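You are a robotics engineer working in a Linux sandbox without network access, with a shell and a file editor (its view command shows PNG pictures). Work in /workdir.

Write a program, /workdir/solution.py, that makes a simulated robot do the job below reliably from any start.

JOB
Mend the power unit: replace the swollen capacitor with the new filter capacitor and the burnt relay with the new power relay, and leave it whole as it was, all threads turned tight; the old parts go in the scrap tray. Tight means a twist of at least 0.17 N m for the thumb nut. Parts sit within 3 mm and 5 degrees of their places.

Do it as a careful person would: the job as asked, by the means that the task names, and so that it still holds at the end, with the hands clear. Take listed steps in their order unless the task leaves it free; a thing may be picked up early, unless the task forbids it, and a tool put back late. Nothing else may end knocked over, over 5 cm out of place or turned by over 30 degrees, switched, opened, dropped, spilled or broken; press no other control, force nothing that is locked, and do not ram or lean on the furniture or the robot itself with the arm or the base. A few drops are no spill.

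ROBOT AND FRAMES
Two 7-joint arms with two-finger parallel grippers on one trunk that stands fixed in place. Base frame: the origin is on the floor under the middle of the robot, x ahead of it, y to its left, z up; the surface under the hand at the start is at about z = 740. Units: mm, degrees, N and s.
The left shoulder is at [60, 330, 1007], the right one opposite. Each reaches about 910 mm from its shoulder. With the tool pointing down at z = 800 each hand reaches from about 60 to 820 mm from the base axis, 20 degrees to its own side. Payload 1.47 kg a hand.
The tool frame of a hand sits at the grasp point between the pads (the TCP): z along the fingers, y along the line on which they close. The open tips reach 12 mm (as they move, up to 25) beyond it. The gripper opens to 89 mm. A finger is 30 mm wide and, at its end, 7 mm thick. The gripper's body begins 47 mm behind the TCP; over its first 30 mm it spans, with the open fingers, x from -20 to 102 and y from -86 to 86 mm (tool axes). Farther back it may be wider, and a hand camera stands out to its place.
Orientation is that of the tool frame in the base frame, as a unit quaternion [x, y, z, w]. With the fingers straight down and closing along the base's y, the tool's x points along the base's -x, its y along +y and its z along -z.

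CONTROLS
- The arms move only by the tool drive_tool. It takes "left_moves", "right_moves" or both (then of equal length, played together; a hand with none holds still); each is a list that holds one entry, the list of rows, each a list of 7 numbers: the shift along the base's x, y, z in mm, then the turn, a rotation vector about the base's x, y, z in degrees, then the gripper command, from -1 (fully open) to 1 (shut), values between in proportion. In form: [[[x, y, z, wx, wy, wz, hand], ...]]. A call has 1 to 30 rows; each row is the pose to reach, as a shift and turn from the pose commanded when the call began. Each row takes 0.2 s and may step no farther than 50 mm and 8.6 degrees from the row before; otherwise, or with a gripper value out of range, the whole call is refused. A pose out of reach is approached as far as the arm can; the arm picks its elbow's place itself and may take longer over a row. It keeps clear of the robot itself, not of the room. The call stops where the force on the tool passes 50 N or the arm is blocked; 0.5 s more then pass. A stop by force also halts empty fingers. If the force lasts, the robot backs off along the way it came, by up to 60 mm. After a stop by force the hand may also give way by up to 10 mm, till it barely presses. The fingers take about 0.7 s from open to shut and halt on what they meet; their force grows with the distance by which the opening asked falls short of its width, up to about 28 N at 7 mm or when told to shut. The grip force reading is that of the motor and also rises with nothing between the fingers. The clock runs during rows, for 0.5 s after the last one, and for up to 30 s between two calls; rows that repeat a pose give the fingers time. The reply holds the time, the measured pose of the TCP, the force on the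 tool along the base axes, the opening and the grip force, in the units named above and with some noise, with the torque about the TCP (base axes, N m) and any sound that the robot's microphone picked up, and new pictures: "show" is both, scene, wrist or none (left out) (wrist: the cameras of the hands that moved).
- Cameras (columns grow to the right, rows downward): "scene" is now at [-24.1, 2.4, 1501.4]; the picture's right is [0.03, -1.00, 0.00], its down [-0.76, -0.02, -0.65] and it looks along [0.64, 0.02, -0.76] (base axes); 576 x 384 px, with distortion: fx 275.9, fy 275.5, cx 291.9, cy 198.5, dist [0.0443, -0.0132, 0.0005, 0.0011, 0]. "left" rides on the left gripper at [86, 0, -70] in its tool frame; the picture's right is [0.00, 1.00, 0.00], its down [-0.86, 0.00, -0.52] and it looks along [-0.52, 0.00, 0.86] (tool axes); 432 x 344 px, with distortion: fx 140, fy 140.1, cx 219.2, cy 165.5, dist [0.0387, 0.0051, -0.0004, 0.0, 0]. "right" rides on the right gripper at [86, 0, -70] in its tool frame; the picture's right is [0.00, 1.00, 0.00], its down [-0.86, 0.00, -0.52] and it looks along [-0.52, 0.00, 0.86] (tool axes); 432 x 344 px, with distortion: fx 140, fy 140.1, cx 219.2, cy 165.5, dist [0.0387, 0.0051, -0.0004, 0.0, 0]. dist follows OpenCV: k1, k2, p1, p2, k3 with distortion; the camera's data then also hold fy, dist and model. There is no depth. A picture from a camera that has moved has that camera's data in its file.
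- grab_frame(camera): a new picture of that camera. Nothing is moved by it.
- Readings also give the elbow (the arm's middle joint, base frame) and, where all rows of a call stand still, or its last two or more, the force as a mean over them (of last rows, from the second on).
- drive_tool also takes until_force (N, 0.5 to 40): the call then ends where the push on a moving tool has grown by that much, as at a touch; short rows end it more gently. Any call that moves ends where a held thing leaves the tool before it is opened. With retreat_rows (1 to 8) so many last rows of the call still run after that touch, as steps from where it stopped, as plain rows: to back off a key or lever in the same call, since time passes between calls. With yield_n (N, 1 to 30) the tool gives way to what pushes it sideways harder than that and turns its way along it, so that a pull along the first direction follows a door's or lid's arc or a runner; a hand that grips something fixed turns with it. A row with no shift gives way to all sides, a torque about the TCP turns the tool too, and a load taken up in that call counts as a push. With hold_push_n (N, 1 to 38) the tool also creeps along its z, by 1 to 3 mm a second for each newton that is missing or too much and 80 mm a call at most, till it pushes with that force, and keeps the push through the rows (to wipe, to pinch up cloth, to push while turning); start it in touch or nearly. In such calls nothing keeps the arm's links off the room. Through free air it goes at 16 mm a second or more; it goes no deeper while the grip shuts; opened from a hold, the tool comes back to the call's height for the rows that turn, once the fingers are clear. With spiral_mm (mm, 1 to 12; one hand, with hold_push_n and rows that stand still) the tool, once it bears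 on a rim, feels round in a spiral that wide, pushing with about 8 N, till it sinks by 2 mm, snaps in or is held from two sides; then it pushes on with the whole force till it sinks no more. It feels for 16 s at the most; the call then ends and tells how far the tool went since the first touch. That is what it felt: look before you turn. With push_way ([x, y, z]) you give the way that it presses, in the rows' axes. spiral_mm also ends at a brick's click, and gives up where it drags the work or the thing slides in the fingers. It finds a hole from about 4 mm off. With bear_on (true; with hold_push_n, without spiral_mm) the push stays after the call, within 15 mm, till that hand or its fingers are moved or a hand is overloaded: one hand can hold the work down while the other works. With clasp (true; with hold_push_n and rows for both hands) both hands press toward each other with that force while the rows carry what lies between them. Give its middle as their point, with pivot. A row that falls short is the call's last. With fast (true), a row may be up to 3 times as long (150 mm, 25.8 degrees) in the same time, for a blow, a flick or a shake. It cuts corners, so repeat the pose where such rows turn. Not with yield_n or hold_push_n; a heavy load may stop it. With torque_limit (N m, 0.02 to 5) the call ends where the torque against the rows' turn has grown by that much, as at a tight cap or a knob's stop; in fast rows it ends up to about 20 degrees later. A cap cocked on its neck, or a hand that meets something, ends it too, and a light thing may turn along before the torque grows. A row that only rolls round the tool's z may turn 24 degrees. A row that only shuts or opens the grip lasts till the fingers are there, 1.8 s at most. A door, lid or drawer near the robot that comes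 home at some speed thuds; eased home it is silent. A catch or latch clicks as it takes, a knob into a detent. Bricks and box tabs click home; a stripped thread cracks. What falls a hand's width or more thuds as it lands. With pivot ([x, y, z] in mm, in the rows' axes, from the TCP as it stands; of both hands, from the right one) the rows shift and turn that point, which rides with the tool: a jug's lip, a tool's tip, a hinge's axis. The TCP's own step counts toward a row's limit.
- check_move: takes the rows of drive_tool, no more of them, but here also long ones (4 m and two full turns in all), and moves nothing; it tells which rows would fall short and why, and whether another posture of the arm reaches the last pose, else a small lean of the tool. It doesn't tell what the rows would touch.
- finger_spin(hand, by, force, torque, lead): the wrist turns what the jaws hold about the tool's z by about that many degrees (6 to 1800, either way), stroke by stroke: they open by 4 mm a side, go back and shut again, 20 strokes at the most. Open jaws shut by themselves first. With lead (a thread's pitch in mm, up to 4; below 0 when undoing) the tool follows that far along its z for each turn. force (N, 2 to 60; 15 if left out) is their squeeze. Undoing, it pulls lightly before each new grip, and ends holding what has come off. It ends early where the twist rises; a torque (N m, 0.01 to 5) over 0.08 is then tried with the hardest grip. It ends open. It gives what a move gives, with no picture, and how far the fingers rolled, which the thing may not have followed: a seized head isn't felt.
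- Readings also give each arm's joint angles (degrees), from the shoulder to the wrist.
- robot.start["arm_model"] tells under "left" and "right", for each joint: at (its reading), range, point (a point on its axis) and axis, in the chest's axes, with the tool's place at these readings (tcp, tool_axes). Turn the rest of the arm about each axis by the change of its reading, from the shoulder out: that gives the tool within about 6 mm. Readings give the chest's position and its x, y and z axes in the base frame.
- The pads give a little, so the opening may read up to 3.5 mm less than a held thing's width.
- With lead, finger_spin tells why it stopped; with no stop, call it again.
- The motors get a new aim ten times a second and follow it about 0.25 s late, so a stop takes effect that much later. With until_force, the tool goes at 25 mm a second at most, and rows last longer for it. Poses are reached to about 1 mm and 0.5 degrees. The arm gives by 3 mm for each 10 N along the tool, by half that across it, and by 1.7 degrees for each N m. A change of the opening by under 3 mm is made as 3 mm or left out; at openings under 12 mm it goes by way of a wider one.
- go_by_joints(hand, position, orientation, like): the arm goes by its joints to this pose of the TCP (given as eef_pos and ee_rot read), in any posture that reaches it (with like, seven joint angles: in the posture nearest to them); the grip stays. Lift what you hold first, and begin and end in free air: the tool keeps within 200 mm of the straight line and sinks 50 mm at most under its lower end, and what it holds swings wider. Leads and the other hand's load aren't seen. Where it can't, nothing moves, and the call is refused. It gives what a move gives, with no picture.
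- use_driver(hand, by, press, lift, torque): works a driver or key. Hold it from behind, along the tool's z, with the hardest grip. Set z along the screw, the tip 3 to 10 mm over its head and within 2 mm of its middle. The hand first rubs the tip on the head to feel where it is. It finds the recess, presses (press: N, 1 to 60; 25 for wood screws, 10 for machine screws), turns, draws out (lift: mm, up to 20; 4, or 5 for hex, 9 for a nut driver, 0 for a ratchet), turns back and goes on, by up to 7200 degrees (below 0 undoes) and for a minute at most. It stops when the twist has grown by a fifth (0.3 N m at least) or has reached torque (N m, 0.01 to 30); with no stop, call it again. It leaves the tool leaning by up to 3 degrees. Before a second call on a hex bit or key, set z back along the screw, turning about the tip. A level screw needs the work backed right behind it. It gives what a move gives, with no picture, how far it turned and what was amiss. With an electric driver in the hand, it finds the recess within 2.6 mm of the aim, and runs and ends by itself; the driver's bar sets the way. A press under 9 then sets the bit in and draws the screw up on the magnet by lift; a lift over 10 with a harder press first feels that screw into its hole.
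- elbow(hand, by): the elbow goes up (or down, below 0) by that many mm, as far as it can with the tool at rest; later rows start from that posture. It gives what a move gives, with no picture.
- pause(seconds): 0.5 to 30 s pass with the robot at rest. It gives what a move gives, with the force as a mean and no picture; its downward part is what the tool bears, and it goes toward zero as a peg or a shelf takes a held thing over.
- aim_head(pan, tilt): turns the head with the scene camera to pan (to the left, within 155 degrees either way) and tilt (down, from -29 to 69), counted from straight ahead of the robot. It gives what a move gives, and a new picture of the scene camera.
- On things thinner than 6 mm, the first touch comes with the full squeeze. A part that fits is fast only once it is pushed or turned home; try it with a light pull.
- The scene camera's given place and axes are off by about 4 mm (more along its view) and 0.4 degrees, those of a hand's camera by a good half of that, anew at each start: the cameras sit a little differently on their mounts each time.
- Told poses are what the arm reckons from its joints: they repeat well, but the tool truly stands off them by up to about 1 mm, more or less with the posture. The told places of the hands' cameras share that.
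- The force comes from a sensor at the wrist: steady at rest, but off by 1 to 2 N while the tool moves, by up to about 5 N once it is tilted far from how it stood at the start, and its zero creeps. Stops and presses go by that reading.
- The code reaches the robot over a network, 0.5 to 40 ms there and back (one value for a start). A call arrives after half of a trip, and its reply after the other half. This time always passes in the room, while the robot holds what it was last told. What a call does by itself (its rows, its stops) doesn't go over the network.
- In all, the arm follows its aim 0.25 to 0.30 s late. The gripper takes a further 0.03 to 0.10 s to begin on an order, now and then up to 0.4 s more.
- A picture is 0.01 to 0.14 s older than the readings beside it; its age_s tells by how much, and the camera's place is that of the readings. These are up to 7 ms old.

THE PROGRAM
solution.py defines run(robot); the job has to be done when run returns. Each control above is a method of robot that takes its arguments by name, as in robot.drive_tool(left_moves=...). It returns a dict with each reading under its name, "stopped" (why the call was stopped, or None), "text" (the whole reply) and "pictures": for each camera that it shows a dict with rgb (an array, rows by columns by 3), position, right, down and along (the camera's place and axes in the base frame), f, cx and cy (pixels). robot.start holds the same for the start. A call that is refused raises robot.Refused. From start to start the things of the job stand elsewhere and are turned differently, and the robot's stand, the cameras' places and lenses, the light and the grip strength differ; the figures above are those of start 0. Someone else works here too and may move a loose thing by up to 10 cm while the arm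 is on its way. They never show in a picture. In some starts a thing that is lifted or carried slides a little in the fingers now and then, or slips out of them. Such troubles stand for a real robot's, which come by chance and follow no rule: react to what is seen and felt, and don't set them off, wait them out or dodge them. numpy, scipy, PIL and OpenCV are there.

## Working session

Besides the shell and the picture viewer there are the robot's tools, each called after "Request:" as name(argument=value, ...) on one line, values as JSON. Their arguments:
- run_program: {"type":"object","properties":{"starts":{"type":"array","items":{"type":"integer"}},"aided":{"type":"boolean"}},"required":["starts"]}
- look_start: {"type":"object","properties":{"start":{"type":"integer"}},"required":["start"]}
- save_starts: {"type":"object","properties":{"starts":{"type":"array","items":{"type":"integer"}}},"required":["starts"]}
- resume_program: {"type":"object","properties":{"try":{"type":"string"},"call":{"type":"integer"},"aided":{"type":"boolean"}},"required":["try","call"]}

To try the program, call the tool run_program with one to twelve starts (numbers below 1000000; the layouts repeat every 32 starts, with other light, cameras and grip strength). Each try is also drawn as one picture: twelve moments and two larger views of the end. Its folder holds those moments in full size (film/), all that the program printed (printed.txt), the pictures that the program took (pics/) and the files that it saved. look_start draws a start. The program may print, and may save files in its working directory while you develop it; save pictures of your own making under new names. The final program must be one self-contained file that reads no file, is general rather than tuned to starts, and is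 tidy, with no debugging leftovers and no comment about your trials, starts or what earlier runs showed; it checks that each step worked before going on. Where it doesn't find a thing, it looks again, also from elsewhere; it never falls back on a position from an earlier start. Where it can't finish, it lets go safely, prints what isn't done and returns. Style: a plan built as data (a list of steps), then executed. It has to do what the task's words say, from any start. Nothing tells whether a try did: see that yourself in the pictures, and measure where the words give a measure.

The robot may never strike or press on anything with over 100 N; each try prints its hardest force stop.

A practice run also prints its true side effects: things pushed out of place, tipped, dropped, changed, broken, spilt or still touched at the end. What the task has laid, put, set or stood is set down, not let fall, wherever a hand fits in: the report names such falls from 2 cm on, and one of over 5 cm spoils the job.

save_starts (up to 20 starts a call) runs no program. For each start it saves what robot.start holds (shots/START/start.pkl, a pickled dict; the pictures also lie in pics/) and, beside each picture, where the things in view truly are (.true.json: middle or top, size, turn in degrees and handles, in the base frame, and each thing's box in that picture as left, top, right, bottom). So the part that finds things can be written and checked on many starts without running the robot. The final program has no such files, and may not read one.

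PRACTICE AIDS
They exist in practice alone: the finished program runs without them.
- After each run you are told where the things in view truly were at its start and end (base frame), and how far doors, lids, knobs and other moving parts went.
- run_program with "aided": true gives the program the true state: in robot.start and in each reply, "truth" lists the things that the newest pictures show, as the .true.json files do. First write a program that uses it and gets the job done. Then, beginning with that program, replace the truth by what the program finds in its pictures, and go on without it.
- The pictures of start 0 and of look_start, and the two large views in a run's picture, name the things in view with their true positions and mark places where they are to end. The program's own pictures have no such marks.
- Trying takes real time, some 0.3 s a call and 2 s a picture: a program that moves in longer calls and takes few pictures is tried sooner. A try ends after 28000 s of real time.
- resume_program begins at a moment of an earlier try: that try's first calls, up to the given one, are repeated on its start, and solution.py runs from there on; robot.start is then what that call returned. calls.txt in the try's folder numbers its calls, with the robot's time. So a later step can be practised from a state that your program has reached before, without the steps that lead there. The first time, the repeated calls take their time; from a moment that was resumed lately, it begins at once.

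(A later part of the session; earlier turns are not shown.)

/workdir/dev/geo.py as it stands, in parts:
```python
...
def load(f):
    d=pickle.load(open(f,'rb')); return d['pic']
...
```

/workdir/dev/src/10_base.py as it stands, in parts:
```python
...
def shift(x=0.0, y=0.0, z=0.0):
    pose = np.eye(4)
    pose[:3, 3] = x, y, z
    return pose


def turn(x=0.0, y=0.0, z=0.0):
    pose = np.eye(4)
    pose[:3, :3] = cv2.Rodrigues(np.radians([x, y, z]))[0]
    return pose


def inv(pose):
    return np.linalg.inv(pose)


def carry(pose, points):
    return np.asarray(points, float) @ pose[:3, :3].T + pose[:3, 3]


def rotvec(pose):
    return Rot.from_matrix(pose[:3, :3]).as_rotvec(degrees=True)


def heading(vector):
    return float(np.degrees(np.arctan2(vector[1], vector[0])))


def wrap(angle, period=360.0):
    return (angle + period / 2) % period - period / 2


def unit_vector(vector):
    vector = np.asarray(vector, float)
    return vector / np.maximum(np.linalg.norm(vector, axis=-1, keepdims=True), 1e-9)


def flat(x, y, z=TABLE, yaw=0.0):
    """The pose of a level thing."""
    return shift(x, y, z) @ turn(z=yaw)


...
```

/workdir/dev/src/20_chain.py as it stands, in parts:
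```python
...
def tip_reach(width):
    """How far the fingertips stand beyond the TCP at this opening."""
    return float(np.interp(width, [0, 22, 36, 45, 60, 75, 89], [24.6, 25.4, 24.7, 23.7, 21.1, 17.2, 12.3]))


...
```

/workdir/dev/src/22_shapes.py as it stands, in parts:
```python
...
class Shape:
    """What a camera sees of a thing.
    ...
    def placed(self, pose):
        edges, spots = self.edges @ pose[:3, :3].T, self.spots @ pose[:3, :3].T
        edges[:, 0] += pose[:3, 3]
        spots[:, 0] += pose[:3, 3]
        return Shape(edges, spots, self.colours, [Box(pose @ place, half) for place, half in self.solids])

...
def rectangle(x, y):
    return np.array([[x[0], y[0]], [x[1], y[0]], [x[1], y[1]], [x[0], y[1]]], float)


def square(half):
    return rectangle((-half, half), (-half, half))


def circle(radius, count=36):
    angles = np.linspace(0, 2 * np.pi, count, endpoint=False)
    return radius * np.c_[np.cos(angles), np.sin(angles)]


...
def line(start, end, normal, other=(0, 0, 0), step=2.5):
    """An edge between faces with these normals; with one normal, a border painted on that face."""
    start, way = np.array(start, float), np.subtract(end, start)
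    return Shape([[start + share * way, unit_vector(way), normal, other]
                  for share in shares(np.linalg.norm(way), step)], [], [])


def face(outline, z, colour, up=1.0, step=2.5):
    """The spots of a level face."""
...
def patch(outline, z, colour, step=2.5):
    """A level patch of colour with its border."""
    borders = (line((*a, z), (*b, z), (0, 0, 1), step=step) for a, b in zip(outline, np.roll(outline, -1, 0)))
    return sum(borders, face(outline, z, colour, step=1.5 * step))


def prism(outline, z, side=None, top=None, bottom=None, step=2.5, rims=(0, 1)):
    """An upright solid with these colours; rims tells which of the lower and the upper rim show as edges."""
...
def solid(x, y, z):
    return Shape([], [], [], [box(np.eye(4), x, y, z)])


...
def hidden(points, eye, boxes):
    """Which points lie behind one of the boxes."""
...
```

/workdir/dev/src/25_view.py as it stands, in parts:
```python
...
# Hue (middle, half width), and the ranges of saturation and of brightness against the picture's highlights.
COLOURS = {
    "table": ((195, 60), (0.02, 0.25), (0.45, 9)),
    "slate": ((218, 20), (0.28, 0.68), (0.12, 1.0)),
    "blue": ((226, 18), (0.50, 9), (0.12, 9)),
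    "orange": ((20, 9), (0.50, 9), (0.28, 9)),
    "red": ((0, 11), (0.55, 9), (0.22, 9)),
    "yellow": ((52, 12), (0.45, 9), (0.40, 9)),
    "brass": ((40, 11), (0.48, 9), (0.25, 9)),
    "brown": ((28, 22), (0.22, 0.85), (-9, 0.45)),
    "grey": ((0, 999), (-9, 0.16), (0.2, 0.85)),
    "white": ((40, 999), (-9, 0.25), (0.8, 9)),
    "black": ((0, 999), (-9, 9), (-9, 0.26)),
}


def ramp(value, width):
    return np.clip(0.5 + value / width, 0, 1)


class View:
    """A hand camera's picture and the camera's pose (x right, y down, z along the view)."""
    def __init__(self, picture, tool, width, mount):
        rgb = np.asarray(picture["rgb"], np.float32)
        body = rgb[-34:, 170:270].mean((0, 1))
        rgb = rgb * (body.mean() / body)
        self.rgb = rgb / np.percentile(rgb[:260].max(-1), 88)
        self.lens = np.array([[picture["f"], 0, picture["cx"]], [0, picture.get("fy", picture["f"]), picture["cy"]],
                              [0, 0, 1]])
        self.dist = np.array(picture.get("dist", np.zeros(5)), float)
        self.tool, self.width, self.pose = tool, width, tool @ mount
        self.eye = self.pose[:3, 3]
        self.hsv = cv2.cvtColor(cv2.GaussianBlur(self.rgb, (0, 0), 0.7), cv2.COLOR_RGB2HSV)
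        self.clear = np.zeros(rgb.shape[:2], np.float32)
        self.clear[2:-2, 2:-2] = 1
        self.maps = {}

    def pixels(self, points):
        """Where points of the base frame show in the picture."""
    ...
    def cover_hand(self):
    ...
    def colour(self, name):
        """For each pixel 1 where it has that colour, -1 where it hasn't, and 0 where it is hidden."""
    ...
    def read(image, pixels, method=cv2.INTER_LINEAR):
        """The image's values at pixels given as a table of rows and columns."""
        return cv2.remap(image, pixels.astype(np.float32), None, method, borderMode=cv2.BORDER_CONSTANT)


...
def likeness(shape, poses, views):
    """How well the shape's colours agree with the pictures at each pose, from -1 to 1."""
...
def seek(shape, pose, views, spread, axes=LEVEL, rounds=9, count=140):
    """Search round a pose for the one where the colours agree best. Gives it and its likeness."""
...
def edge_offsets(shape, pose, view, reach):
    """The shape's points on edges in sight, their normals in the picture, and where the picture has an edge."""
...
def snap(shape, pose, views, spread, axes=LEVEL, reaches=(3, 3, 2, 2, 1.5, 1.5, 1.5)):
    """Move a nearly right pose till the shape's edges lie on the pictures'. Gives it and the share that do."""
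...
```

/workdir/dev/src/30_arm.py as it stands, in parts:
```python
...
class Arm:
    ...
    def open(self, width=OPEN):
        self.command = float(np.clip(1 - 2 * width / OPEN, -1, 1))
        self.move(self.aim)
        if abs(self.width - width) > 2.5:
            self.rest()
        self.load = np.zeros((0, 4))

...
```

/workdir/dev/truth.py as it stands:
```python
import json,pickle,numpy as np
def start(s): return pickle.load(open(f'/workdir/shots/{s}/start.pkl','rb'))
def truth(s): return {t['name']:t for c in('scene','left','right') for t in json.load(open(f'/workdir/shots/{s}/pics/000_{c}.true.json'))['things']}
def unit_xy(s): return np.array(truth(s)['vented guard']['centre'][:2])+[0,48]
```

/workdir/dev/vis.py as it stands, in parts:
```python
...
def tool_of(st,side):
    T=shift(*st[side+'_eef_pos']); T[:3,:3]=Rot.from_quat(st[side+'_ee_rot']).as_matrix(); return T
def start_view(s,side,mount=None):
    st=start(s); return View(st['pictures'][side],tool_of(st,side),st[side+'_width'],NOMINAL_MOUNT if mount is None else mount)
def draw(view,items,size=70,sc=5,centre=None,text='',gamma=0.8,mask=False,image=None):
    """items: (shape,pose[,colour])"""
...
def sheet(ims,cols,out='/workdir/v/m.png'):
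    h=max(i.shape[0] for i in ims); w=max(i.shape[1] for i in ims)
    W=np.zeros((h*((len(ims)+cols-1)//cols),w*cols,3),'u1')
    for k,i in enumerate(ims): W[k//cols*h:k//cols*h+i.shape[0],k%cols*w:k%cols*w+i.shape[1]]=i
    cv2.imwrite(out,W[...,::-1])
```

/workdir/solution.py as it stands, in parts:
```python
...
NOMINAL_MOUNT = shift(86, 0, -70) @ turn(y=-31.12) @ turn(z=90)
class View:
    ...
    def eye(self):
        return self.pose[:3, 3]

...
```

View /workdir/v/m.png

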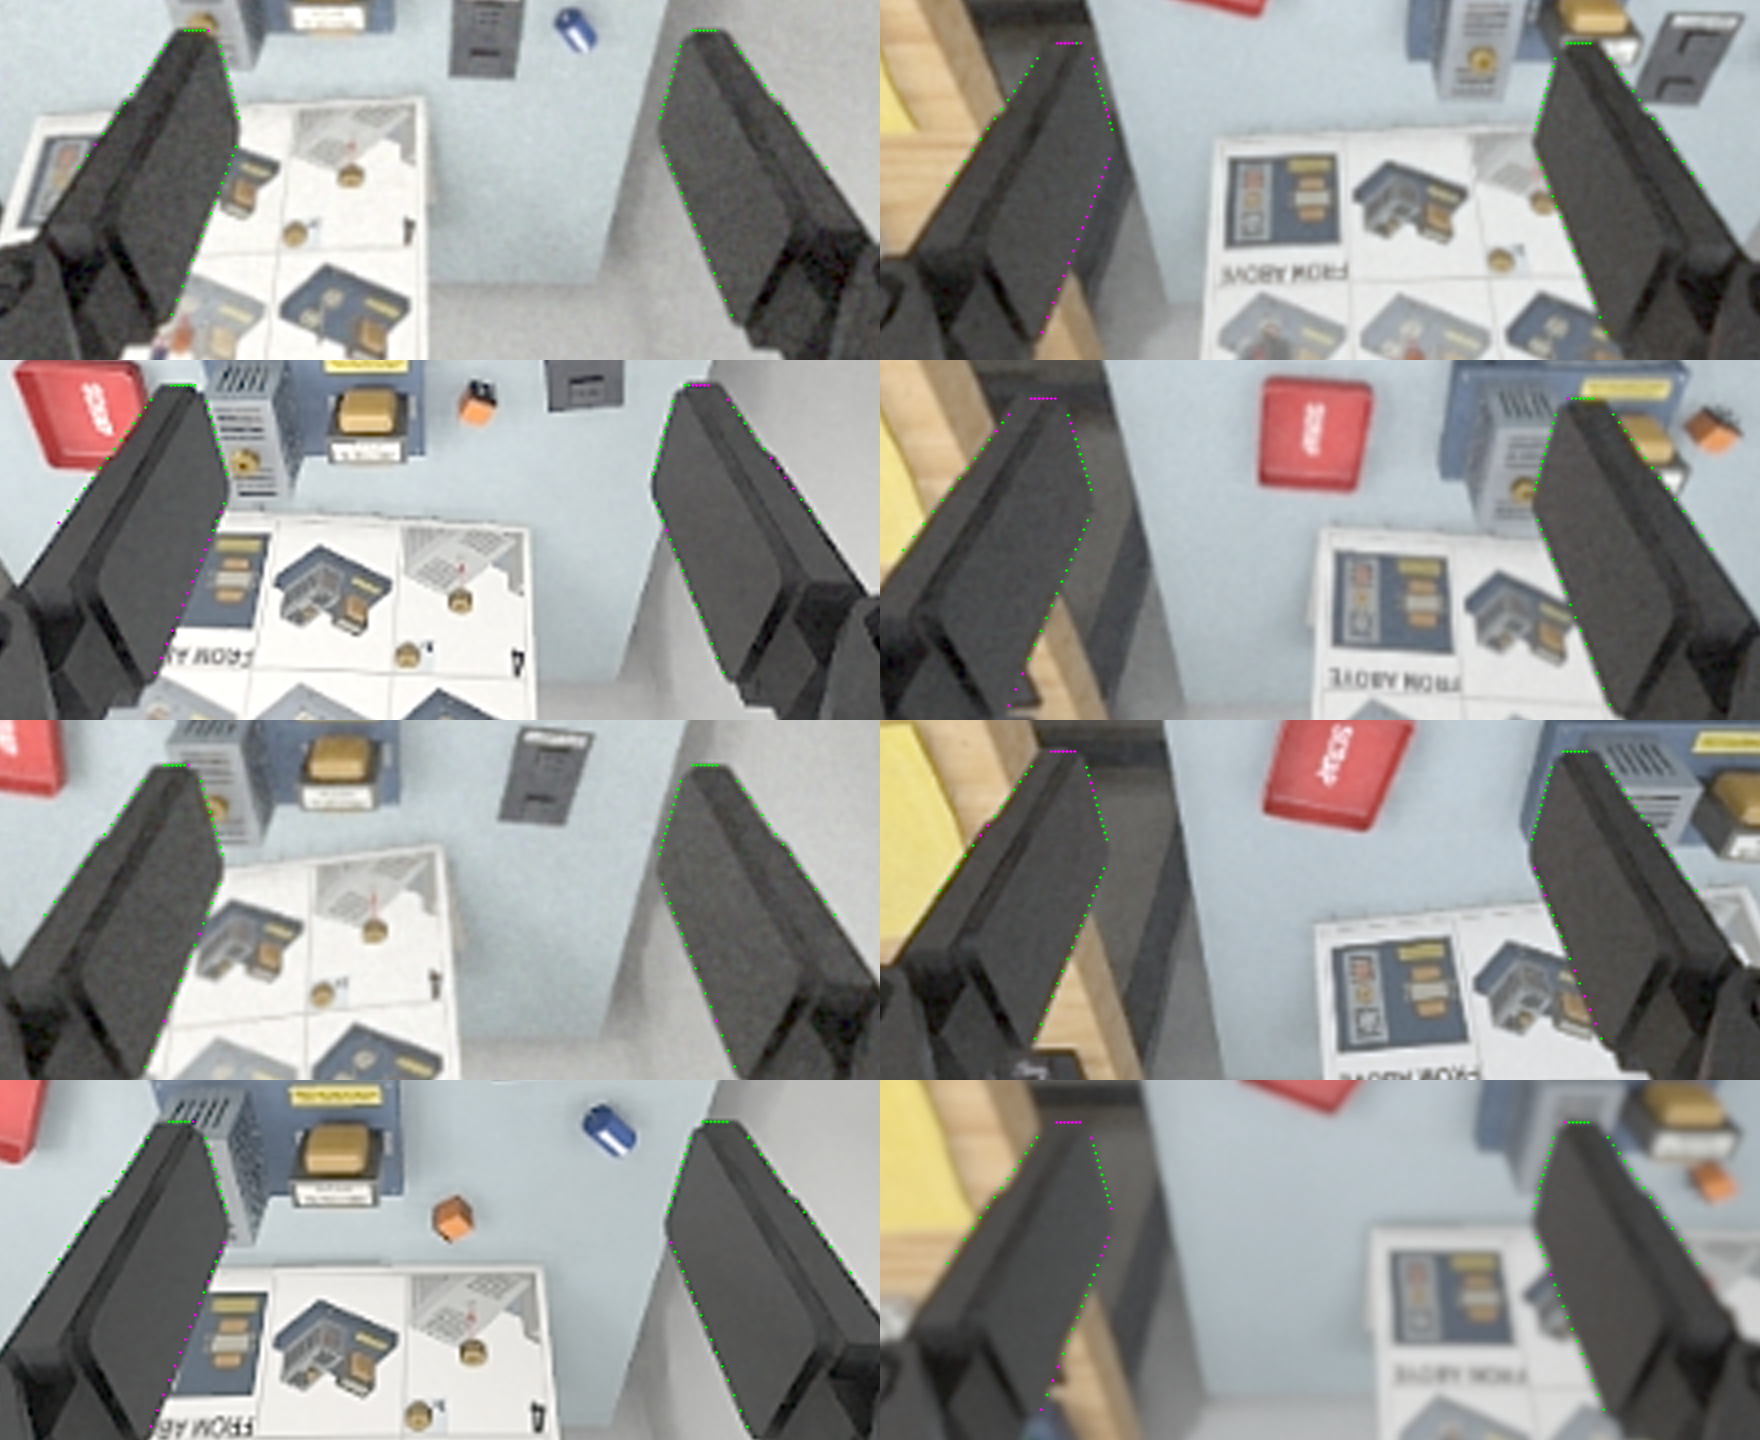

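```bash
cd /workdir/dev && cat > t2.py <<'E'
from vis import *
import time
def fingers(width,a):
    tip,half=tip_reach(width),width/2
    sh=Shape([],[],[])
    for s in(-1,1):
        P=lambda x,out,back:(x,s*(half+out),tip-back)
        sh+=line(P(15,1.5,a[0]),P(15,5,a[0]),(1,0,0),step=0.6)
        sh+=line(P(15,a[1],3),P(15,a[2],11),(1,0,0),step=1.6)
        sh+=line(P(15,a[3],18),P(15,a[4],32),(1,0,0),step=2)
        sh+=line(P(11,a[5],0),P(-10,a[6],0),(0,-s,0),step=2.1)
        sh+=line(P(a[7],0,4),P(a[8],0,34),(0,-s,0),step=2)
        sh+=face(rectangle((-15,15),(-40,0)),0,'black').placed(shift(0,s*half,tip)@turn(x=90)@turn(y=0 if s>0 else 180))
        sh+=face(rectangle((0,40),sorted((0,7*s))),0,'black',step=2).placed(shift(15,s*half,tip)@turn(y=90))
    return sh.placed(inv(NOMINAL_MOUNT))
a=np.array([0,7.3,7.8,8.7,9,0,0,-13,-13.])
V=[start_view(s,side) for s in range(32) for side in('left','right')]
sp=np.array([2,2,2,.25,.25,.25])
Shape.middle=property(lambda s:np.zeros(3))
P=[seek(fingers(v.width,a),v.pose,[v],(2,2,1,0,0,0),v.pose)[0] for v in V]
for it in range(5):
    A=[];b=[];N=[];Q=[]
    shs=[fingers(88.8,a+0.01*d) for d in np.vstack([0*a,np.eye(len(a))])]
    for i,v in enumerate(V):
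        P[i],q=snap(shs[0],P[i],[v],sp*[2,2,2,1e-3,1e-3,1e-3],v.pose); Q.append(q); N.append((inv(v.pose)@P[i])[:3,3])
    N=np.array(N); m=N.mean(0); print(it,a,m,N.std(0),np.mean(Q),np.min(Q))
    for i,v in enumerate(V):
        pts,ac,off,tr=edge_offsets(shs[0],P[i],v,2)
        assert len(pts)==len(shs[0].edges)
        tgt=v.pixels(carry(P[i],pts))+ac*off[:,None]
        px=[v.pixels(carry(P[i]@shift(*-m),s.edges[:,0])) for s in shs]
        w=np.sqrt(tr*(abs(off)<1))
        A.append(np.array([((p-px[0])*ac).sum(1)/0.01*w for p in px[1:]]).T); b.append(((tgt-px[0])*ac).sum(1)*w)
        P[i]=P[i]@shift(*-m)
    A=np.vstack(A);b=np.concatenate(b); d=np.linalg.lstsq(A,b,rcond=None)[0]; a=a+d; print('rms',np.std(b-A@d))
print(N.reshape(32,6)[:8]); print(np.array(Q).reshape(32,2).T)
E
python3 t2.py
```

```text
0 [  0.    7.3   7.8   8.7   9.    0.    0.  -13.  -13. ] [-0.48  0.69 -0.71] [1.19 1.36 2.96] 0.7914384207951813 0.49028308534734816
rms 0.34171561664611694
1 [  0.95   7.56   7.65   8.63   8.69   0.56   0.59 -13.99 -14.  ] [-0.48 -0.05 -0.12] [1.22 1.37 3.02] 0.8404274640631209 0.6097273641850712
rms 0.3239025620311339
2 [  0.88   7.69   7.71   8.65   8.71   0.58   0.61 -14.07 -14.07] [-0.48 -0.03 -0.1 ] [1.22 1.37 3.04] 0.842044070227953 0.6061718459999146
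rms 0.32426907084310347
3 [  0.87   7.69   7.72   8.65   8.71   0.59   0.6  -14.08 -14.08] [-0.48 -0.03 -0.1 ] [1.22 1.37 3.04] 0.8420639340824574 0.6061484417120038
rms 0.32433465546998197
4 [  0.87   7.69   7.72   8.65   8.71   0.58   0.6  -14.08 -14.08] [-0.48 -0.03 -0.1 ] [1.22 1.37 3.04] 0.8419280261876676 0.6062423139973002
rms 0.32433100960018796
[[ 1.33 -0.27  0.36  0.3   2.   -0.14]
 [-0.34 -1.56 -0.85 -1.92  0.19 -5.56]
 [-0.41  1.73 -3.89 -0.81 -0.21 -0.78]
 [ 1.    0.92 -4.78 -0.07  1.89 -0.03]
 [-0.61 -0.21  0.5  -1.09  1.71 -0.47]
 [ 0.55 -2.5  -0.04 -0.25 -0.21  0.54]
 [-2.5   0.01 -0.25 -0.83  1.32  3.19]
 [-0.48  1.26 -2.54 -1.54  0.7  -1.18]]
[[0.98 0.96 0.97 0.98 0.97 0.91 0.97 0.93 0.93 0.94 0.98 0.86 0.98 0.94 0.96 0.98 0.93 0.91 0.94 0.95 0.98 0.96 0.96 0.96 0.89 0.86 0.9  0.98 0.96 0.87 0.97 0.82]
 [0.78 0.78 0.84 0.77 0.8  0.76 0.75 0.72 0.71 0.79 0.62 0.66 0.68 0.7  0.79 0.79 0.8  0.8  0.67 0.71 0.76 0.81 0.61 0.82 0.75 0.74 0.73 0.76 0.61 0.89 0.62 0.77]]
```

```bash
cd /workdir/dev && cat > t3.py <<'E'
from vis import *
def told(p):
    T=shift(*p['position']); T[:3,:3]=np.array([p['right'],p['down'],p['along']]).T; return T
for n in 'survey c0 c1 c2 c3 c8 r0 r3 c4 c6 ca ra'.split():
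    d=pickle.load(open(f'../runs/011_start0/{n}.pkl','rb')); E=inv(d['tool']@NOMINAL_MOUNT)@told(d['pic']); print(n,E[:3,3],rotvec(E), (told(d['pic'])-d['tool']@NOMINAL_MOUNT)[:3,3])
for s in range(6):
    st=start(s)
    for c in('left','right'):
        E=inv(tool_of(st,c)@NOMINAL_MOUNT)@told(st['pictures'][c]); print(s,c,E[:3,3],rotvec(E),st[c+'_ee_rot'])
E
python3 t3.py
```

```text
survey [0.36 0.54 0.76] [-0.03  0.05  0.01] [ 0.86  0.36 -0.37]
c0 [0.23 0.9  0.73] [-0.04 -0.01  0.07] [ 0.8   0.85 -0.16]
c1 [0.29 0.93 0.51] [-0.02 -0.01  0.06] [0.7  0.85 0.04]
c2 [-0.    0.69  0.91] [-0.09  0.01  0.05] [ 0.87  0.6  -0.42]
c3 [ 0.39 -0.25 -0.39] [ 0.05 -0.08 -0.  ] [0.57 0.2  0.01]
c8 [ 0.29 -0.59 -0.33] [-0.04 -0.09  0.  ] [ 0.55  0.38 -0.31]
r0 [-0.03  0.71  0.59] [-0.07  0.04  0.05] [ 0.86  0.3  -0.14]
r3 [ 0.33 -0.21 -0.12] [-0.06 -0.04 -0.09] [ 0.39  0.02 -0.1 ]
c4 [-0.79  1.12 -0.71] [-0.05 -0.06  0.05] [-0.2  -1.52 -0.21]
c6 [-0.76  1.32 -1.08] [-0.05 -0.08  0.07] [-0.4  -1.82 -0.01]
ca [-1.49 -0.29  0.24] [0.01 0.   0.02] [-0.12 -1.49 -0.36]
ra [-1.4  -0.19  0.17] [-0.02 -0.03  0.03] [-0.08 -1.4  -0.24]
0 left [0.6  0.53 0.67] [-0.    0.05  0.07] [0.0, 1.0, 0.0, 0.0]
0 right [-1.4  -0.45 -0.04] [-0.02  0.02  0.07] [0.0, 1.0, 0.0, 0.0]
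1 left [-0.16 -0.26 -0.16] [-0.06 -0.   -0.01] [0.0, 1.0, 0.001, 0.0]
1 right [1.4  0.56 0.54] [-0.15  0.01  0.01] [0.0, 1.0, 0.0, -0.001]
2 left [ 0.6  -0.41  0.1 ] [-0.06  0.05  0.02] [0.0, 1.0, 0.0, 0.0]
2 right [-0.7   1.63  0.98] [-0.05  0.01  0.01] [0.0, 1.0, 0.0, 0.0]
3 left [-0.3  -0.27  0.07] [ 0.01 -0.01  0.04] [0.0, 1.0, 0.0, 0.0]
3 right [1.26 1.07 0.8 ] [ 0.01 -0.   -0.02] [0.002, 1.0, 0.0, 0.001]
4 left [ 0.7  -0.46  0.19] [-0.06  0.06 -0.07] [0.0, 1.0, 0.0, 0.0]
4 right [-0.8   1.76  0.95] [-0.06  0.08 -0.04] [0.0, 1.0, 0.0, 0.0]
5 left [-0.6   0.5   0.53] [-0.07 -0.02 -0.01] [0.0, 1.0, 0.0, 0.0]
5 right [ 0.73 -0.56 -0.54] [-0.06 -0.01 -0.11] [0.001, 1.0, 0.0, 0.001]
```

```bash
cd /workdir/dev && cat >> vis.py <<'E'
M0={'left':NOMINAL_MOUNT@shift(-1.33,0.27,-0.36),'right':NOMINAL_MOUNT@shift(-0.3,-2.0,0.14)}
def told(p):
    T=shift(*p['position']); T[:3,:3]=np.array([p['right'],p['down'],p['along']]).T; return T
def old_view(name,side='right',w=89):
    d=pickle.load(open(f'/workdir/runs/{name}.pkl','rb'))
    tool=d['tool'] if 'tool' in d else shift(*({'right':(0.1,1.5,0.2),'left':(-.8,-.5,.2)}[side]))@told(d['pic'])@inv(NOMINAL_MOUNT)
    return View(d['pic'],tool,d.get('w',w),M0[side])
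def orth(v,U,z,xr,yr,res,step=10):
    xs=np.arange(xr[1],xr[0],-res); ys=np.arange(yr[1],yr[0],-res)
    X=carry(U,np.stack(np.broadcast_arrays(xs[:,None],ys[None,:],z),-1))
    im=(np.clip(v.read(v.rgb,v.pixels(X),cv2.INTER_CUBIC)*0.8,0,1)**0.8*255).astype('u1')
    for x in np.arange(np.ceil(xr[0]/step)*step,xr[1],step):
        r=int(round((xr[1]-x)/res)); cv2.putText(im,f'{x:.0f}',(0,r+4),0,0.35,(255,0,0))
        for y in np.arange(np.ceil(yr[0]/step)*step,yr[1],step): cv2.circle(im,(int(round((yr[1]-y)/res)),r),1,(0,255,0),-1)
    for y in np.arange(np.ceil(yr[0]/step)*step,yr[1],2*step): cv2.putText(im,f'{y:.0f}',(int(round((yr[1]-y)/res))-8,10),0,0.35,(255,0,0))
    return im
E
python3 - <<'E'
from vis import *
U=flat(615,80)
a=old_view('006_start0/s0'); b=old_view('003_start0/a2'); c=old_view('006_start0/s1')
sheet([orth(b,U,27,(-80,80),(-110,110),0.27),orth(a,U,37,(-80,80),(-110,110),0.27),orth(b,U,82,(-80,80),(-110,110),0.27),orth(c,U,27,(-80,80),(-110,110),0.27)],2)
E
```

```text
(no output)
```

View /workdir/v/m.png

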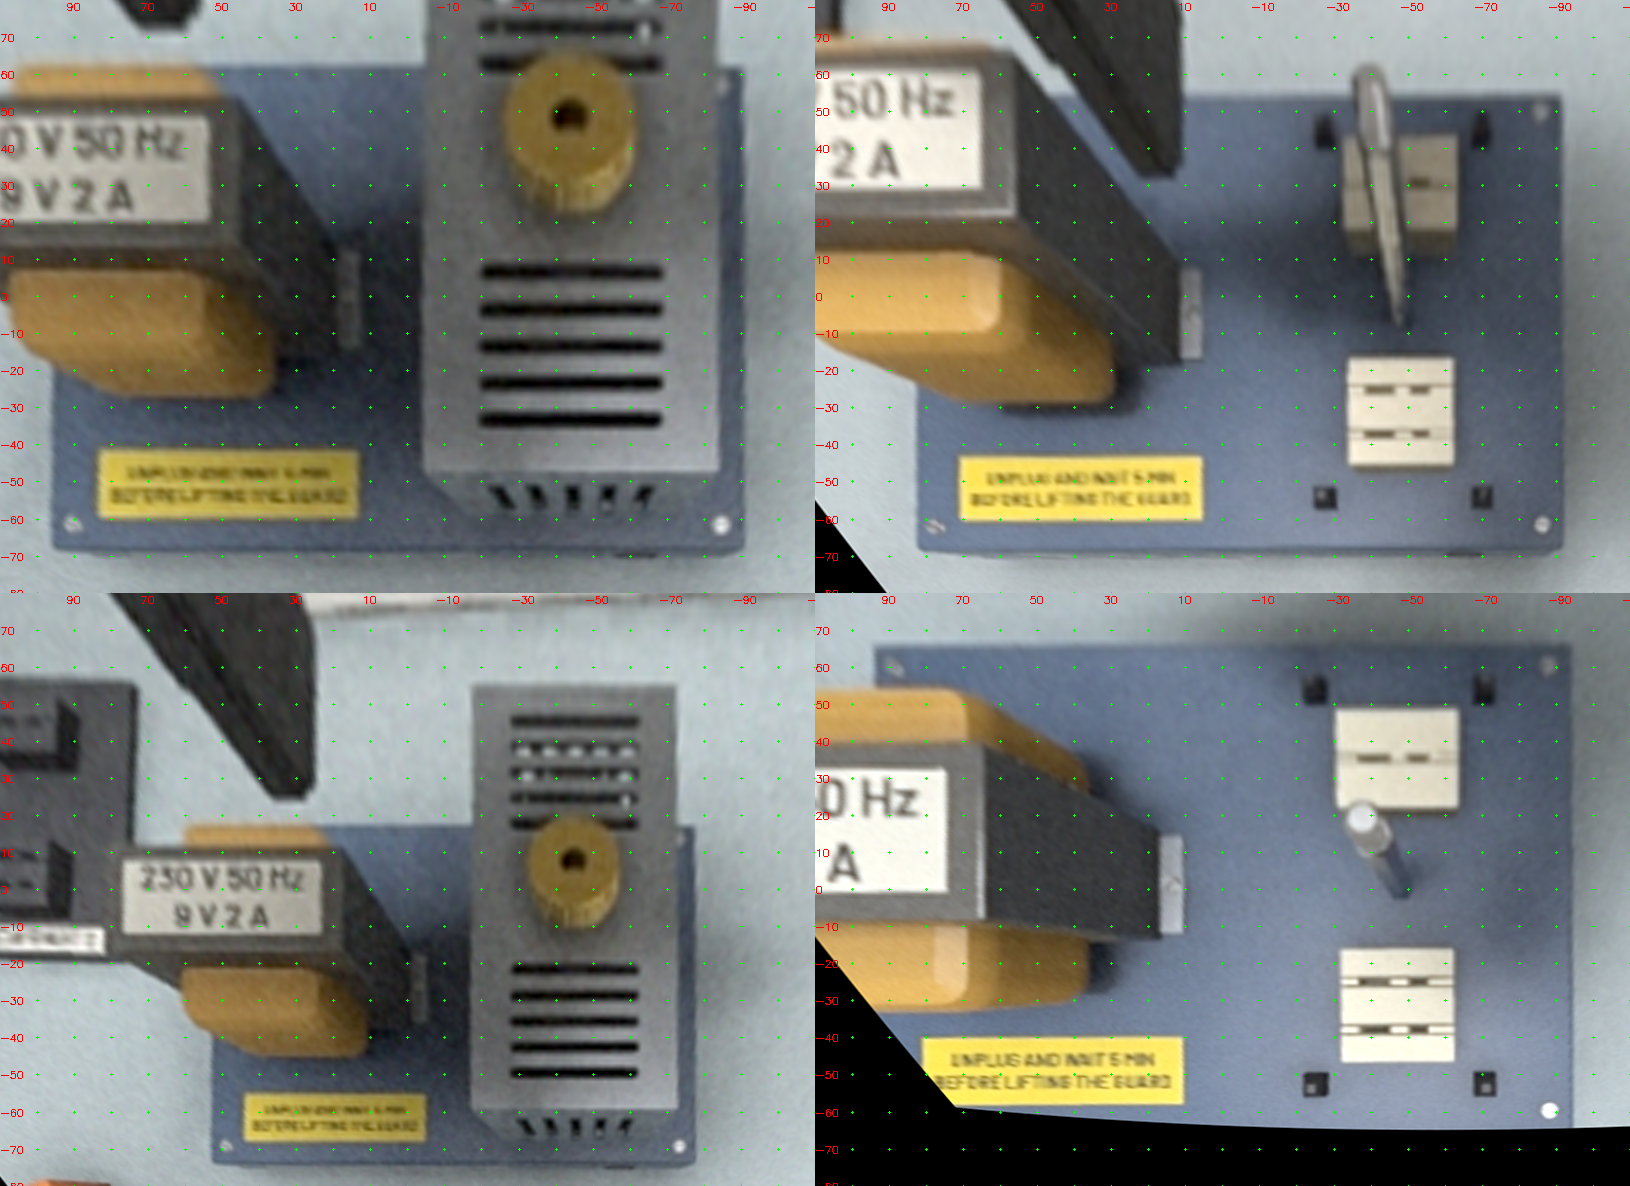

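```bash
cd /workdir/dev && cat > src/27_things.py <<'E'
# ---------------------------------------------------------------- the things of the job

def pad_shape(width):
    """The outlines of the finger pads in the tool frame; they tell how the camera sits on its mount."""
    pads = solid((0, 0), (0, 0), (0, 0))
    for side in (-1, 1):
        outline = (line((15, 1.5 * side, -0.9), (15, 5 * side, -0.9), (1, 0, 0), step=0.6)
                   + line((15, 7.7 * side, -3), (15, 7.7 * side, -11), (1, 0, 0), step=1.6)
                   + line((15, 8.7 * side, -18), (15, 8.7 * side, -32), (1, 0, 0), step=2)
                   + line((11, 0.6 * side, 0), (-10, 0.6 * side, 0), (0, -side, 0), step=2)
                   + line((-14.1, 0, -4), (-14.1, 0, -34), (0, -side, 0), step=2)
                   + face(rectangle((-15, 15), (-40, 0)), 0, "black", side).placed(turn(x=90))
                   + face(rectangle((0, 40), sorted((0, 8 * side))), 15, "black").placed(turn(y=90)))
        pads += outline.placed(shift(0, side * width / 2, tip_reach(width)))
    return pads


# The unit's frame lies on the table under its middle, with y toward the transformer.
STUD = shift(0, -48, 0)
BASE_TOP, SOCKET_TOP, STUD_TOP = 27.0, 37.0, 90.0
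UNIT_SOLIDS = (solid((-67, 67), (-95, 95), (0, BASE_TOP)) + solid((-15, 15), (17, 80), (BASE_TOP, 82))
               + solid((-33, 33), (28, 68), (BASE_TOP + 8, 74)))
UNIT = (patch(rectangle((-66.5, 66.5), (-94.5, 94.5)), BASE_TOP, None, 5)
        + face(rectangle((-37, 66), (-16, 10)), BASE_TOP, "slate", step=8)
        + face(rectangle((-66, -38), (-16, 7)), BASE_TOP, "slate", step=8)
        + face(rectangle((40, 66), (10, 94)), BASE_TOP, "slate", step=8)
        + face(rectangle((-66, 66), (-94, -79)), BASE_TOP, "slate", step=8)
        + face(rectangle((-66, 66), (84, 94)), BASE_TOP, "slate", step=8)
        + patch(rectangle((-58.5, -40.5), (10, 81)), BASE_TOP, "yellow", 3)
        + patch(rectangle((-10, 10), (21, 75)), 82, None, 4)
        + face(rectangle((-30, -17), (31, 65)), 74, "brass", step=5)
        + UNIT_SOLIDS)
SOCKETS = {"relay": patch(square(14.2), SOCKET_TOP, None, 2).placed(STUD @ shift(x=-31)),
           "capacitor": patch(rectangle((-12.5, 12.5), (-15.5, 15.5)), SOCKET_TOP, None, 2).placed(STUD @ shift(x=31))}

# A part's frame lies under the middle of its body, with z from the pins to the head and the key mark toward -y.
CAPACITOR = prism(circle(15), (0, 34), "blue", None, "blue") + patch(circle(13, 20), 34, "silver")
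STRIPE = (line((-3.5, -14.6, 3), (-3.5, -14.6, 31), (-0.23, -0.97, 0), step=1.5)
          + line((3.5, -14.6, 3), (3.5, -14.6, 31), (0.23, -0.97, 0), step=1.5)
          + face(rectangle((-3.5, 3.5), (3, 31)), 15, "silver").placed(turn(x=90)))
RELAY = (prism(square(13), (2.5, 28), "orange", "orange")
         + prism(square(13), (0, 2.5), "black", None, "black", rims=(0,)))
NUT = prism(circle(11, 28), (0, 13), "brass", "brass", "brass", step=2)
GUARD = (prism(rectangle((-58, 58), (-28, 28)), (0, 56), "grey", "grey", step=4, rims=(1,)))
TRAY = prism(rectangle((-63, 63), (-48, 48)), (0, 22), "red", "red", step=7, rims=(1,))
POSTER = patch(rectangle((0, 297), (-210, 210)), 0, "white", 14).placed(turn(y=-60))


E
python3 - <<'E'
import re
s=open('src/25_view.py').read()
s=s.replace('''    "white": (''','''    "silver": ((0, 999), (-9, 0.3), (0.3, 9)),\n    "white": (''')
s+='''def find_mount(picture, width):
    """How a hand's camera truly sits, from where its own fingers show in a picture."""
    view, pads = View(picture, np.eye(4), width, NOMINAL_MOUNT), pad_shape(width)
    rough, _ = seek(pads, np.eye(4), [view], (2, 2, 1, 0, 0, 0), NOMINAL_MOUNT)
    fine, share = snap(pads, rough, [view], (3, 3, 4, 0, 0, 0), NOMINAL_MOUNT, (4, 3, 3, 2, 2, 1.5, 1.5))
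    return inv(fine) @ NOMINAL_MOUNT, share


'''
open('src/25_view.py','w').write(s)
E
cat > t4.py <<'E'
from vis import *
ims=[];R=[]
for s in range(32):
  st=start(s)
  for side in('left','right'):
    M,q=find_mount(st['pictures'][side],st[side+'_width']); v=start_view(s,side,M).cover_hand()
    U=flat(*unit_xy(s)); sh=UNIT+GUARD.placed(STUD@shift(z=27))+solid((-58,58),(-76,-20),(27,83))
    p,sh_=snap(sh,U,[v],(5,5,0,0,0,3))
    d=v.pixels(carry(p,[0,0,40]))-v.pixels(carry(U,[0,0,40]))
    R.append([*(p-U)[:2,3],heading(p[:,0]),*d,sh_,likeness(UNIT,p,[v])[0],q,side=='left'])
    if s<6: ims.append(draw(v,[(sh,p)],size=(100,80),sc=4,mask=True))
R=np.array(R)
for k in(0,1): print(R[R[:,-1]==k].mean(0),'\n',R[R[:,-1]==k].std(0),'\n',R[R[:,-1]==k].min(0))
sheet(ims,4)
E
python3 t4.py
```

```text
[-2.94 -2.27 -0.15 -0.51 -0.68  0.77  0.22  0.74  0.  ] 
 [1.54 1.3  0.27 0.37 0.34 0.11 0.15 0.07 0.  ] 
 [-6.03 -5.06 -0.71 -1.19 -1.37  0.53 -0.18  0.6   0.  ]
[-3.47  0.7  -0.06  0.05 -0.78  0.78  0.09  0.93  1.  ] 
 [1.89 1.28 0.31 0.36 0.42 0.08 0.17 0.05 0.  ] 
 [-7.82 -2.75 -0.66 -1.03 -1.61  0.66 -0.26  0.79  1.  ]
```

View /workdir/v/m.png

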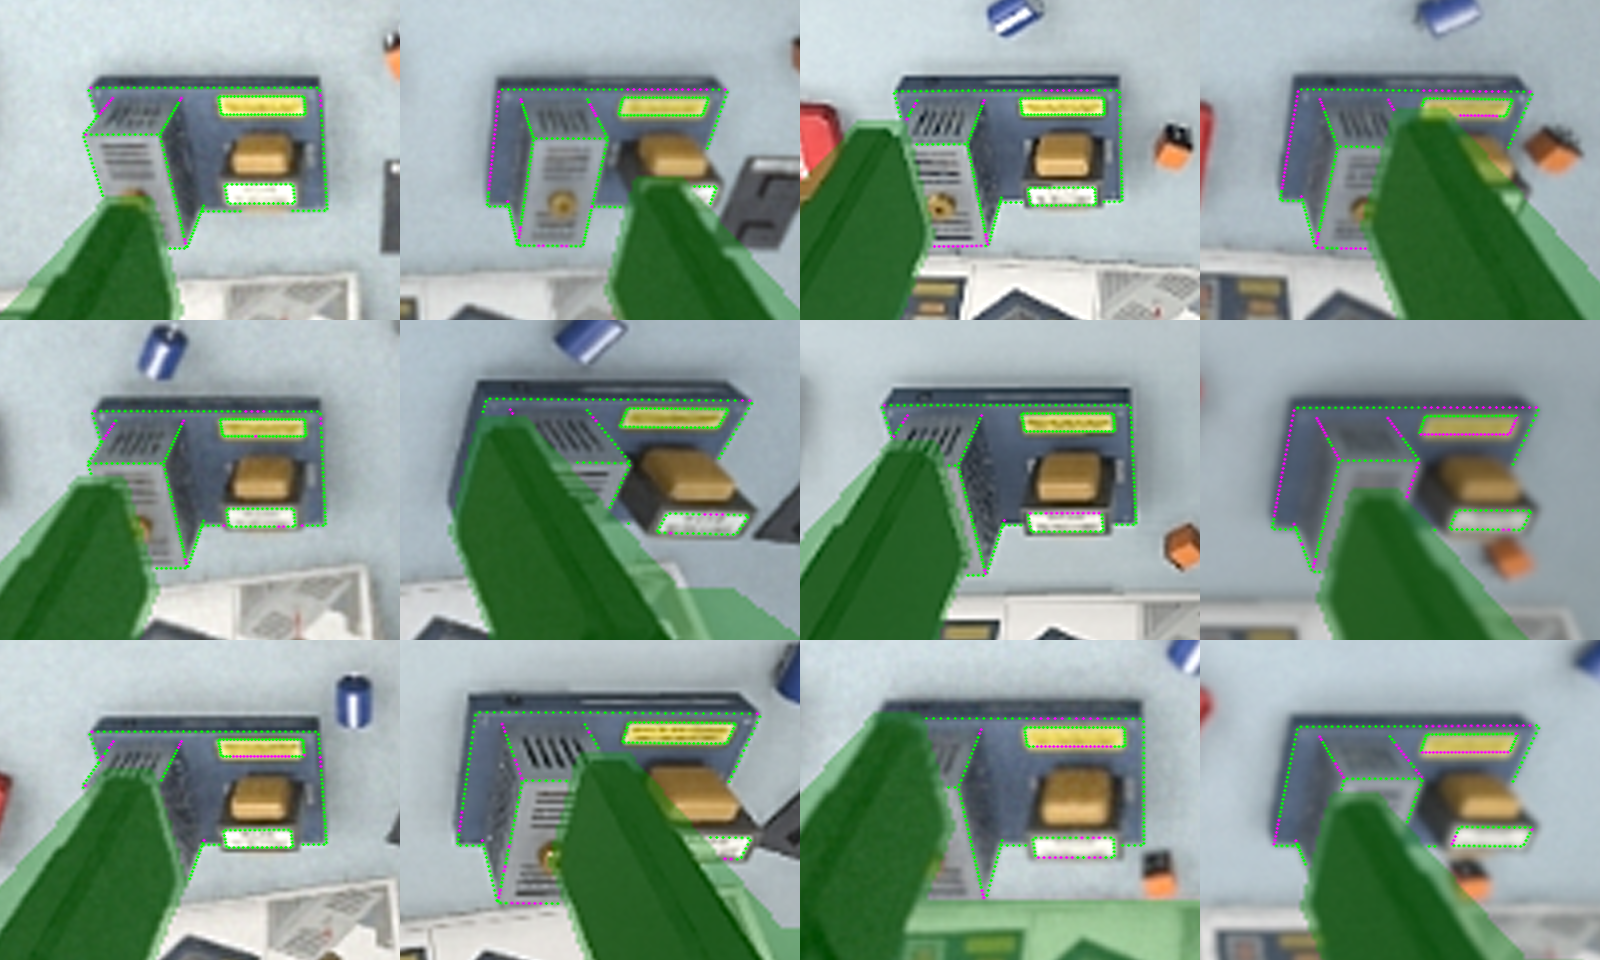

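```bash
cd /workdir/dev && python3 - <<'E'
s=open('src/25_view.py').read()
s=s.replace('''        self.lens = np.array([[picture["f"], 0, picture["cx"]], [0, picture.get("fy", picture["f"]), picture["cy"]],
                              [0, 0, 1]])''','''        self.lens = np.array([[picture["f"], 0, picture["cx"] - 0.5],
                              [0, picture.get("fy", picture["f"]), picture["cy"] - 0.5], [0, 0, 1]])''')
open('src/25_view.py','w').write(s)
E
python3 t2.py | sed -n '9,13p'
```

```text
4 [  1.41   7.52   7.52   8.42   8.54   0.74   0.75 -14.25 -14.3 ] [-0.13 -0.01 -0.04] [1.22 1.36 3.04] 0.8419651308544374 0.607078256816495
rms 0.2319905647073667
[[ 1.7  -0.25  0.45  0.63  1.99 -0.11]
 [-0.   -1.52 -0.8  -1.6   0.19 -5.51]
 [-0.08  1.71 -3.81 -0.46 -0.18 -0.76]
```

```bash
cd /workdir/dev && python3 - <<'E'
s=open('src/27_things.py').read()
s=s.replace('-0.9)','-1.4)').replace('7.7 * side','7.5 * side').replace('8.7 * side','8.5 * side').replace('0.6 * side','0.75 * side').replace('-14.1','-14.3')
open('src/27_things.py','w').write(s)
s=open('vis.py').read()
s=s.replace("shift(-1.33,0.27,-0.36)","shift(-1.7,0.25,-0.45)").replace("shift(-0.3,-2.0,0.14)","shift(-0.63,-2.0,0.11)")
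s+='''
def lying(x,y,z,az): # part frame: -y up, pins toward az
    return flat(x,y,z,az)@turn(y=-90)@turn(z=-90)
def true_part(T,name):
    t=T[name]; h=12 if 'cap' in name else 9
    return lying(*t['centre'],t['yaw'])@shift(z=-h)
import os
def mounts():
    if not os.path.exists('/workdir/dev/mounts.pkl'):
        pickle.dump({(s,c):find_mount(start(s)['pictures'][c],start(s)[c+'_width'])[0] for s in range(32) for c in('left','right')},open('/workdir/dev/mounts.pkl','wb'))
    return pickle.load(open('/workdir/dev/mounts.pkl','rb'))
'''
open('vis.py','w').write(s)
E
python3 t4.py; cat > t5.py <<'E'
from vis import *
print(lying(0,0,0,0))
MM=mounts(); C={}
def add(name,sh,pose,v):
    eye=carry(inv(pose),v.eye); pts,n=sh.spots[:,0],unit_vector(sh.spots[:,1])
    ok=((n*unit_vector(eye-pts)).sum(1)>0.35)&~hidden(pts,eye,sh.solids)
    px=v.pixels(carry(pose,pts)); ok&=v.read(v.clear,px[None])[0]>.9
    for c in set(sh.colours):
        m=ok&(sh.colours==c)
        if m.sum()>2:
            rgb=np.median(v.read(v.rgb,px[m][None])[0],0)
            C.setdefault(name+' '+c,[]).append(cv2.cvtColor(rgb[None,None],cv2.COLOR_RGB2HSV)[0,0])
for s in range(32):
  T=truth(s); U=flat(*unit_xy(s))
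  for side in('left','right'):
    v=start_view(s,side,MM[s,side]).cover_hand()
    add('unit',UNIT+solid((-58,58),(-76,-20),(27,83)),U,v); add('guard',GUARD,U@STUD@shift(z=27),v); add('nut',NUT,U@STUD@shift(z=83),v)
    add('cap',CAPACITOR,true_part(T,'filter capacitor'),v); add('relay',RELAY,true_part(T,'power relay'),v)
    if 'scrap tray' in T: add('tray',TRAY,flat(*T['scrap tray']['centre'][:2],740,T['scrap tray']['yaw']),v)
    add('table',face(rectangle((-210,-90),(-300,300)),0,'table',step=20),U,v)
for k,a in sorted(C.items()):
    a=np.array(a); 
    if 'red' in k: a[:,0]=wrap(a[:,0])
    print('%-14s'%k,len(a),*[np.percentile(a[:,i],[0,10,50,90,100]) for i in range(3)])
E
python3 t5.py
```

```text
[-1.2  -0.71 -0.1  -0.14 -0.28  0.77  0.22  0.74  0.  ] 
 [1.58 1.29 0.3  0.36 0.37 0.11 0.16 0.07 0.  ] 
 [-4.55 -3.55 -0.65 -0.84 -1.13  0.54 -0.17  0.61  0.  ]
[-1.55  1.42 -0.06  0.36 -0.34  0.78  0.11  0.95  1.  ] 
 [1.81 1.32 0.27 0.37 0.42 0.07 0.17 0.04 0.  ] 
 [-5.66 -2.57 -0.56 -0.83 -1.18  0.61 -0.26  0.81  1.  ]
[[ 0.  0. -1.  0.]
 [-1.  0.  0.  0.]
 [ 0.  1.  0.  0.]
 [ 0.  0.  0.  1.]]
cap blue       62 [ 93.28 222.27 225.07 227.79 232.61] [0.04 0.33 0.46 0.59 0.64] [0.42 0.57 0.68 0.78 0.83]
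cap silver     18 [200.72 202.07 207.37 215.51 219.65] [0.13 0.13 0.17 0.22 0.52] [0.42 0.56 0.65 0.71 0.73]
guard grey     64 [  5.54 186.06 207.95 229.66 339.17] [0.01 0.02 0.08 0.22 0.26] [0.38 0.43 0.55 0.61 0.65]
nut brass      29 [31.57 39.05 43.79 49.88 60.61] [0.19 0.32 0.4  0.49 0.55] [0.44 0.48 0.56 0.63 0.66]
relay black    60 [  9.36  18.08  23.03  28.88 175.57] [0.03 0.2  0.44 0.57 0.67] [0.18 0.33 0.65 0.93 1.08]
relay orange   60 [16.17 21.58 25.68 33.31 47.49] [0.23 0.47 0.57 0.66 0.74] [0.41 0.6  0.84 1.14 1.31]
table table    64 [176.79 189.74 196.9  202.32 205.9 ] [0.06 0.08 0.1  0.14 0.18] [0.82 0.94 0.99 1.08 1.09]
tray red       60 [-1.07 -0.38  0.65  1.45  2.08] [0.61 0.64 0.67 0.69 0.71] [0.8  0.84 0.92 0.99 1.02]
unit brass     58 [34.24 35.48 36.53 38.33 40.92] [0.46 0.51 0.54 0.57 0.58] [0.71 0.88 0.98 1.11 1.17]
unit slate     64 [210.99 213.06 215.4  216.88 219.2 ] [0.26 0.28 0.32 0.35 0.37] [0.44 0.5  0.53 0.57 0.61]
unit yellow    64 [46.38 48.08 49.88 52.18 54.91] [0.39 0.46 0.51 0.55 0.57] [0.71 0.88 0.98 1.08 1.14]
```

```bash
cd /workdir/dev && python3 - <<'E'
s=open('src/25_view.py').read()
a=s.index('COLOURS = {'); b=s.index('def ramp')
s=s[:a]+'''COLOURS = {
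    "table": ((195, 30), (0.04, 0.24), (0.6, 9)),
    "slate": ((215, 14), (0.20, 0.60), (0.12, 0.85)),
    "blue": ((228, 12), (0.33, 9), (0.10, 9)),
    "orange": ((23, 13), (0.38, 9), (0.22, 9)),
    "red": ((0, 10), (0.45, 9), (0.22, 9)),
    "yellow": ((51, 11), (0.30, 9), (0.40, 9)),
    "brass": ((42, 12), (0.30, 9), (0.22, 9)),
    "brown": ((28, 22), (0.22, 0.85), (-9, 0.5)),
    "grey": ((0, 999), (-9, 0.2), (0.2, 0.78)),
    "silver": ((0, 999), (-9, 0.28), (0.25, 9)),
    "white": ((40, 70), (-9, 0.25), (0.85, 9)),
    "black": ((0, 999), (-9, 9), (-9, 0.28)),
}


'''+s[b:]
open('src/25_view.py','w').write(s)
E
cat > t6.py <<'E'
from vis import *
MM=mounts(); ims=[]
pal=dict(table=(.3,.5,.5),slate=(.2,.3,.6),blue=(0,0,1),orange=(1,.5,0),red=(1,0,0),brass=(.6,.6,0),yellow=(1,1,0),brown=(.4,.1,.3),white=(1,1,1))
V=[start_view(s,c,MM[s,c]) for s,c in[(1,'left'),(5,'right'),(20,'right'),(3,'left')]]+[old_view('011_start0/survey','left'),old_view('006_start0/p4'),old_view('005_start0/o0'),old_view('011_start0/r0','left')]
for v in V:
    v.cover_hand(); im=np.zeros_like(v.rgb)
    for n,c in pal.items():
        a=np.clip(v.colour(n),0,1)[...,None]; im=im*(1-a)+a*c
    ims+=[(np.clip(v.rgb*.8,0,1)*255).astype('u1')[:290],(im*255).astype('u1')[:290]]
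sheet(ims,4)
E
python3 t6.py
```

```text
(no output)
```

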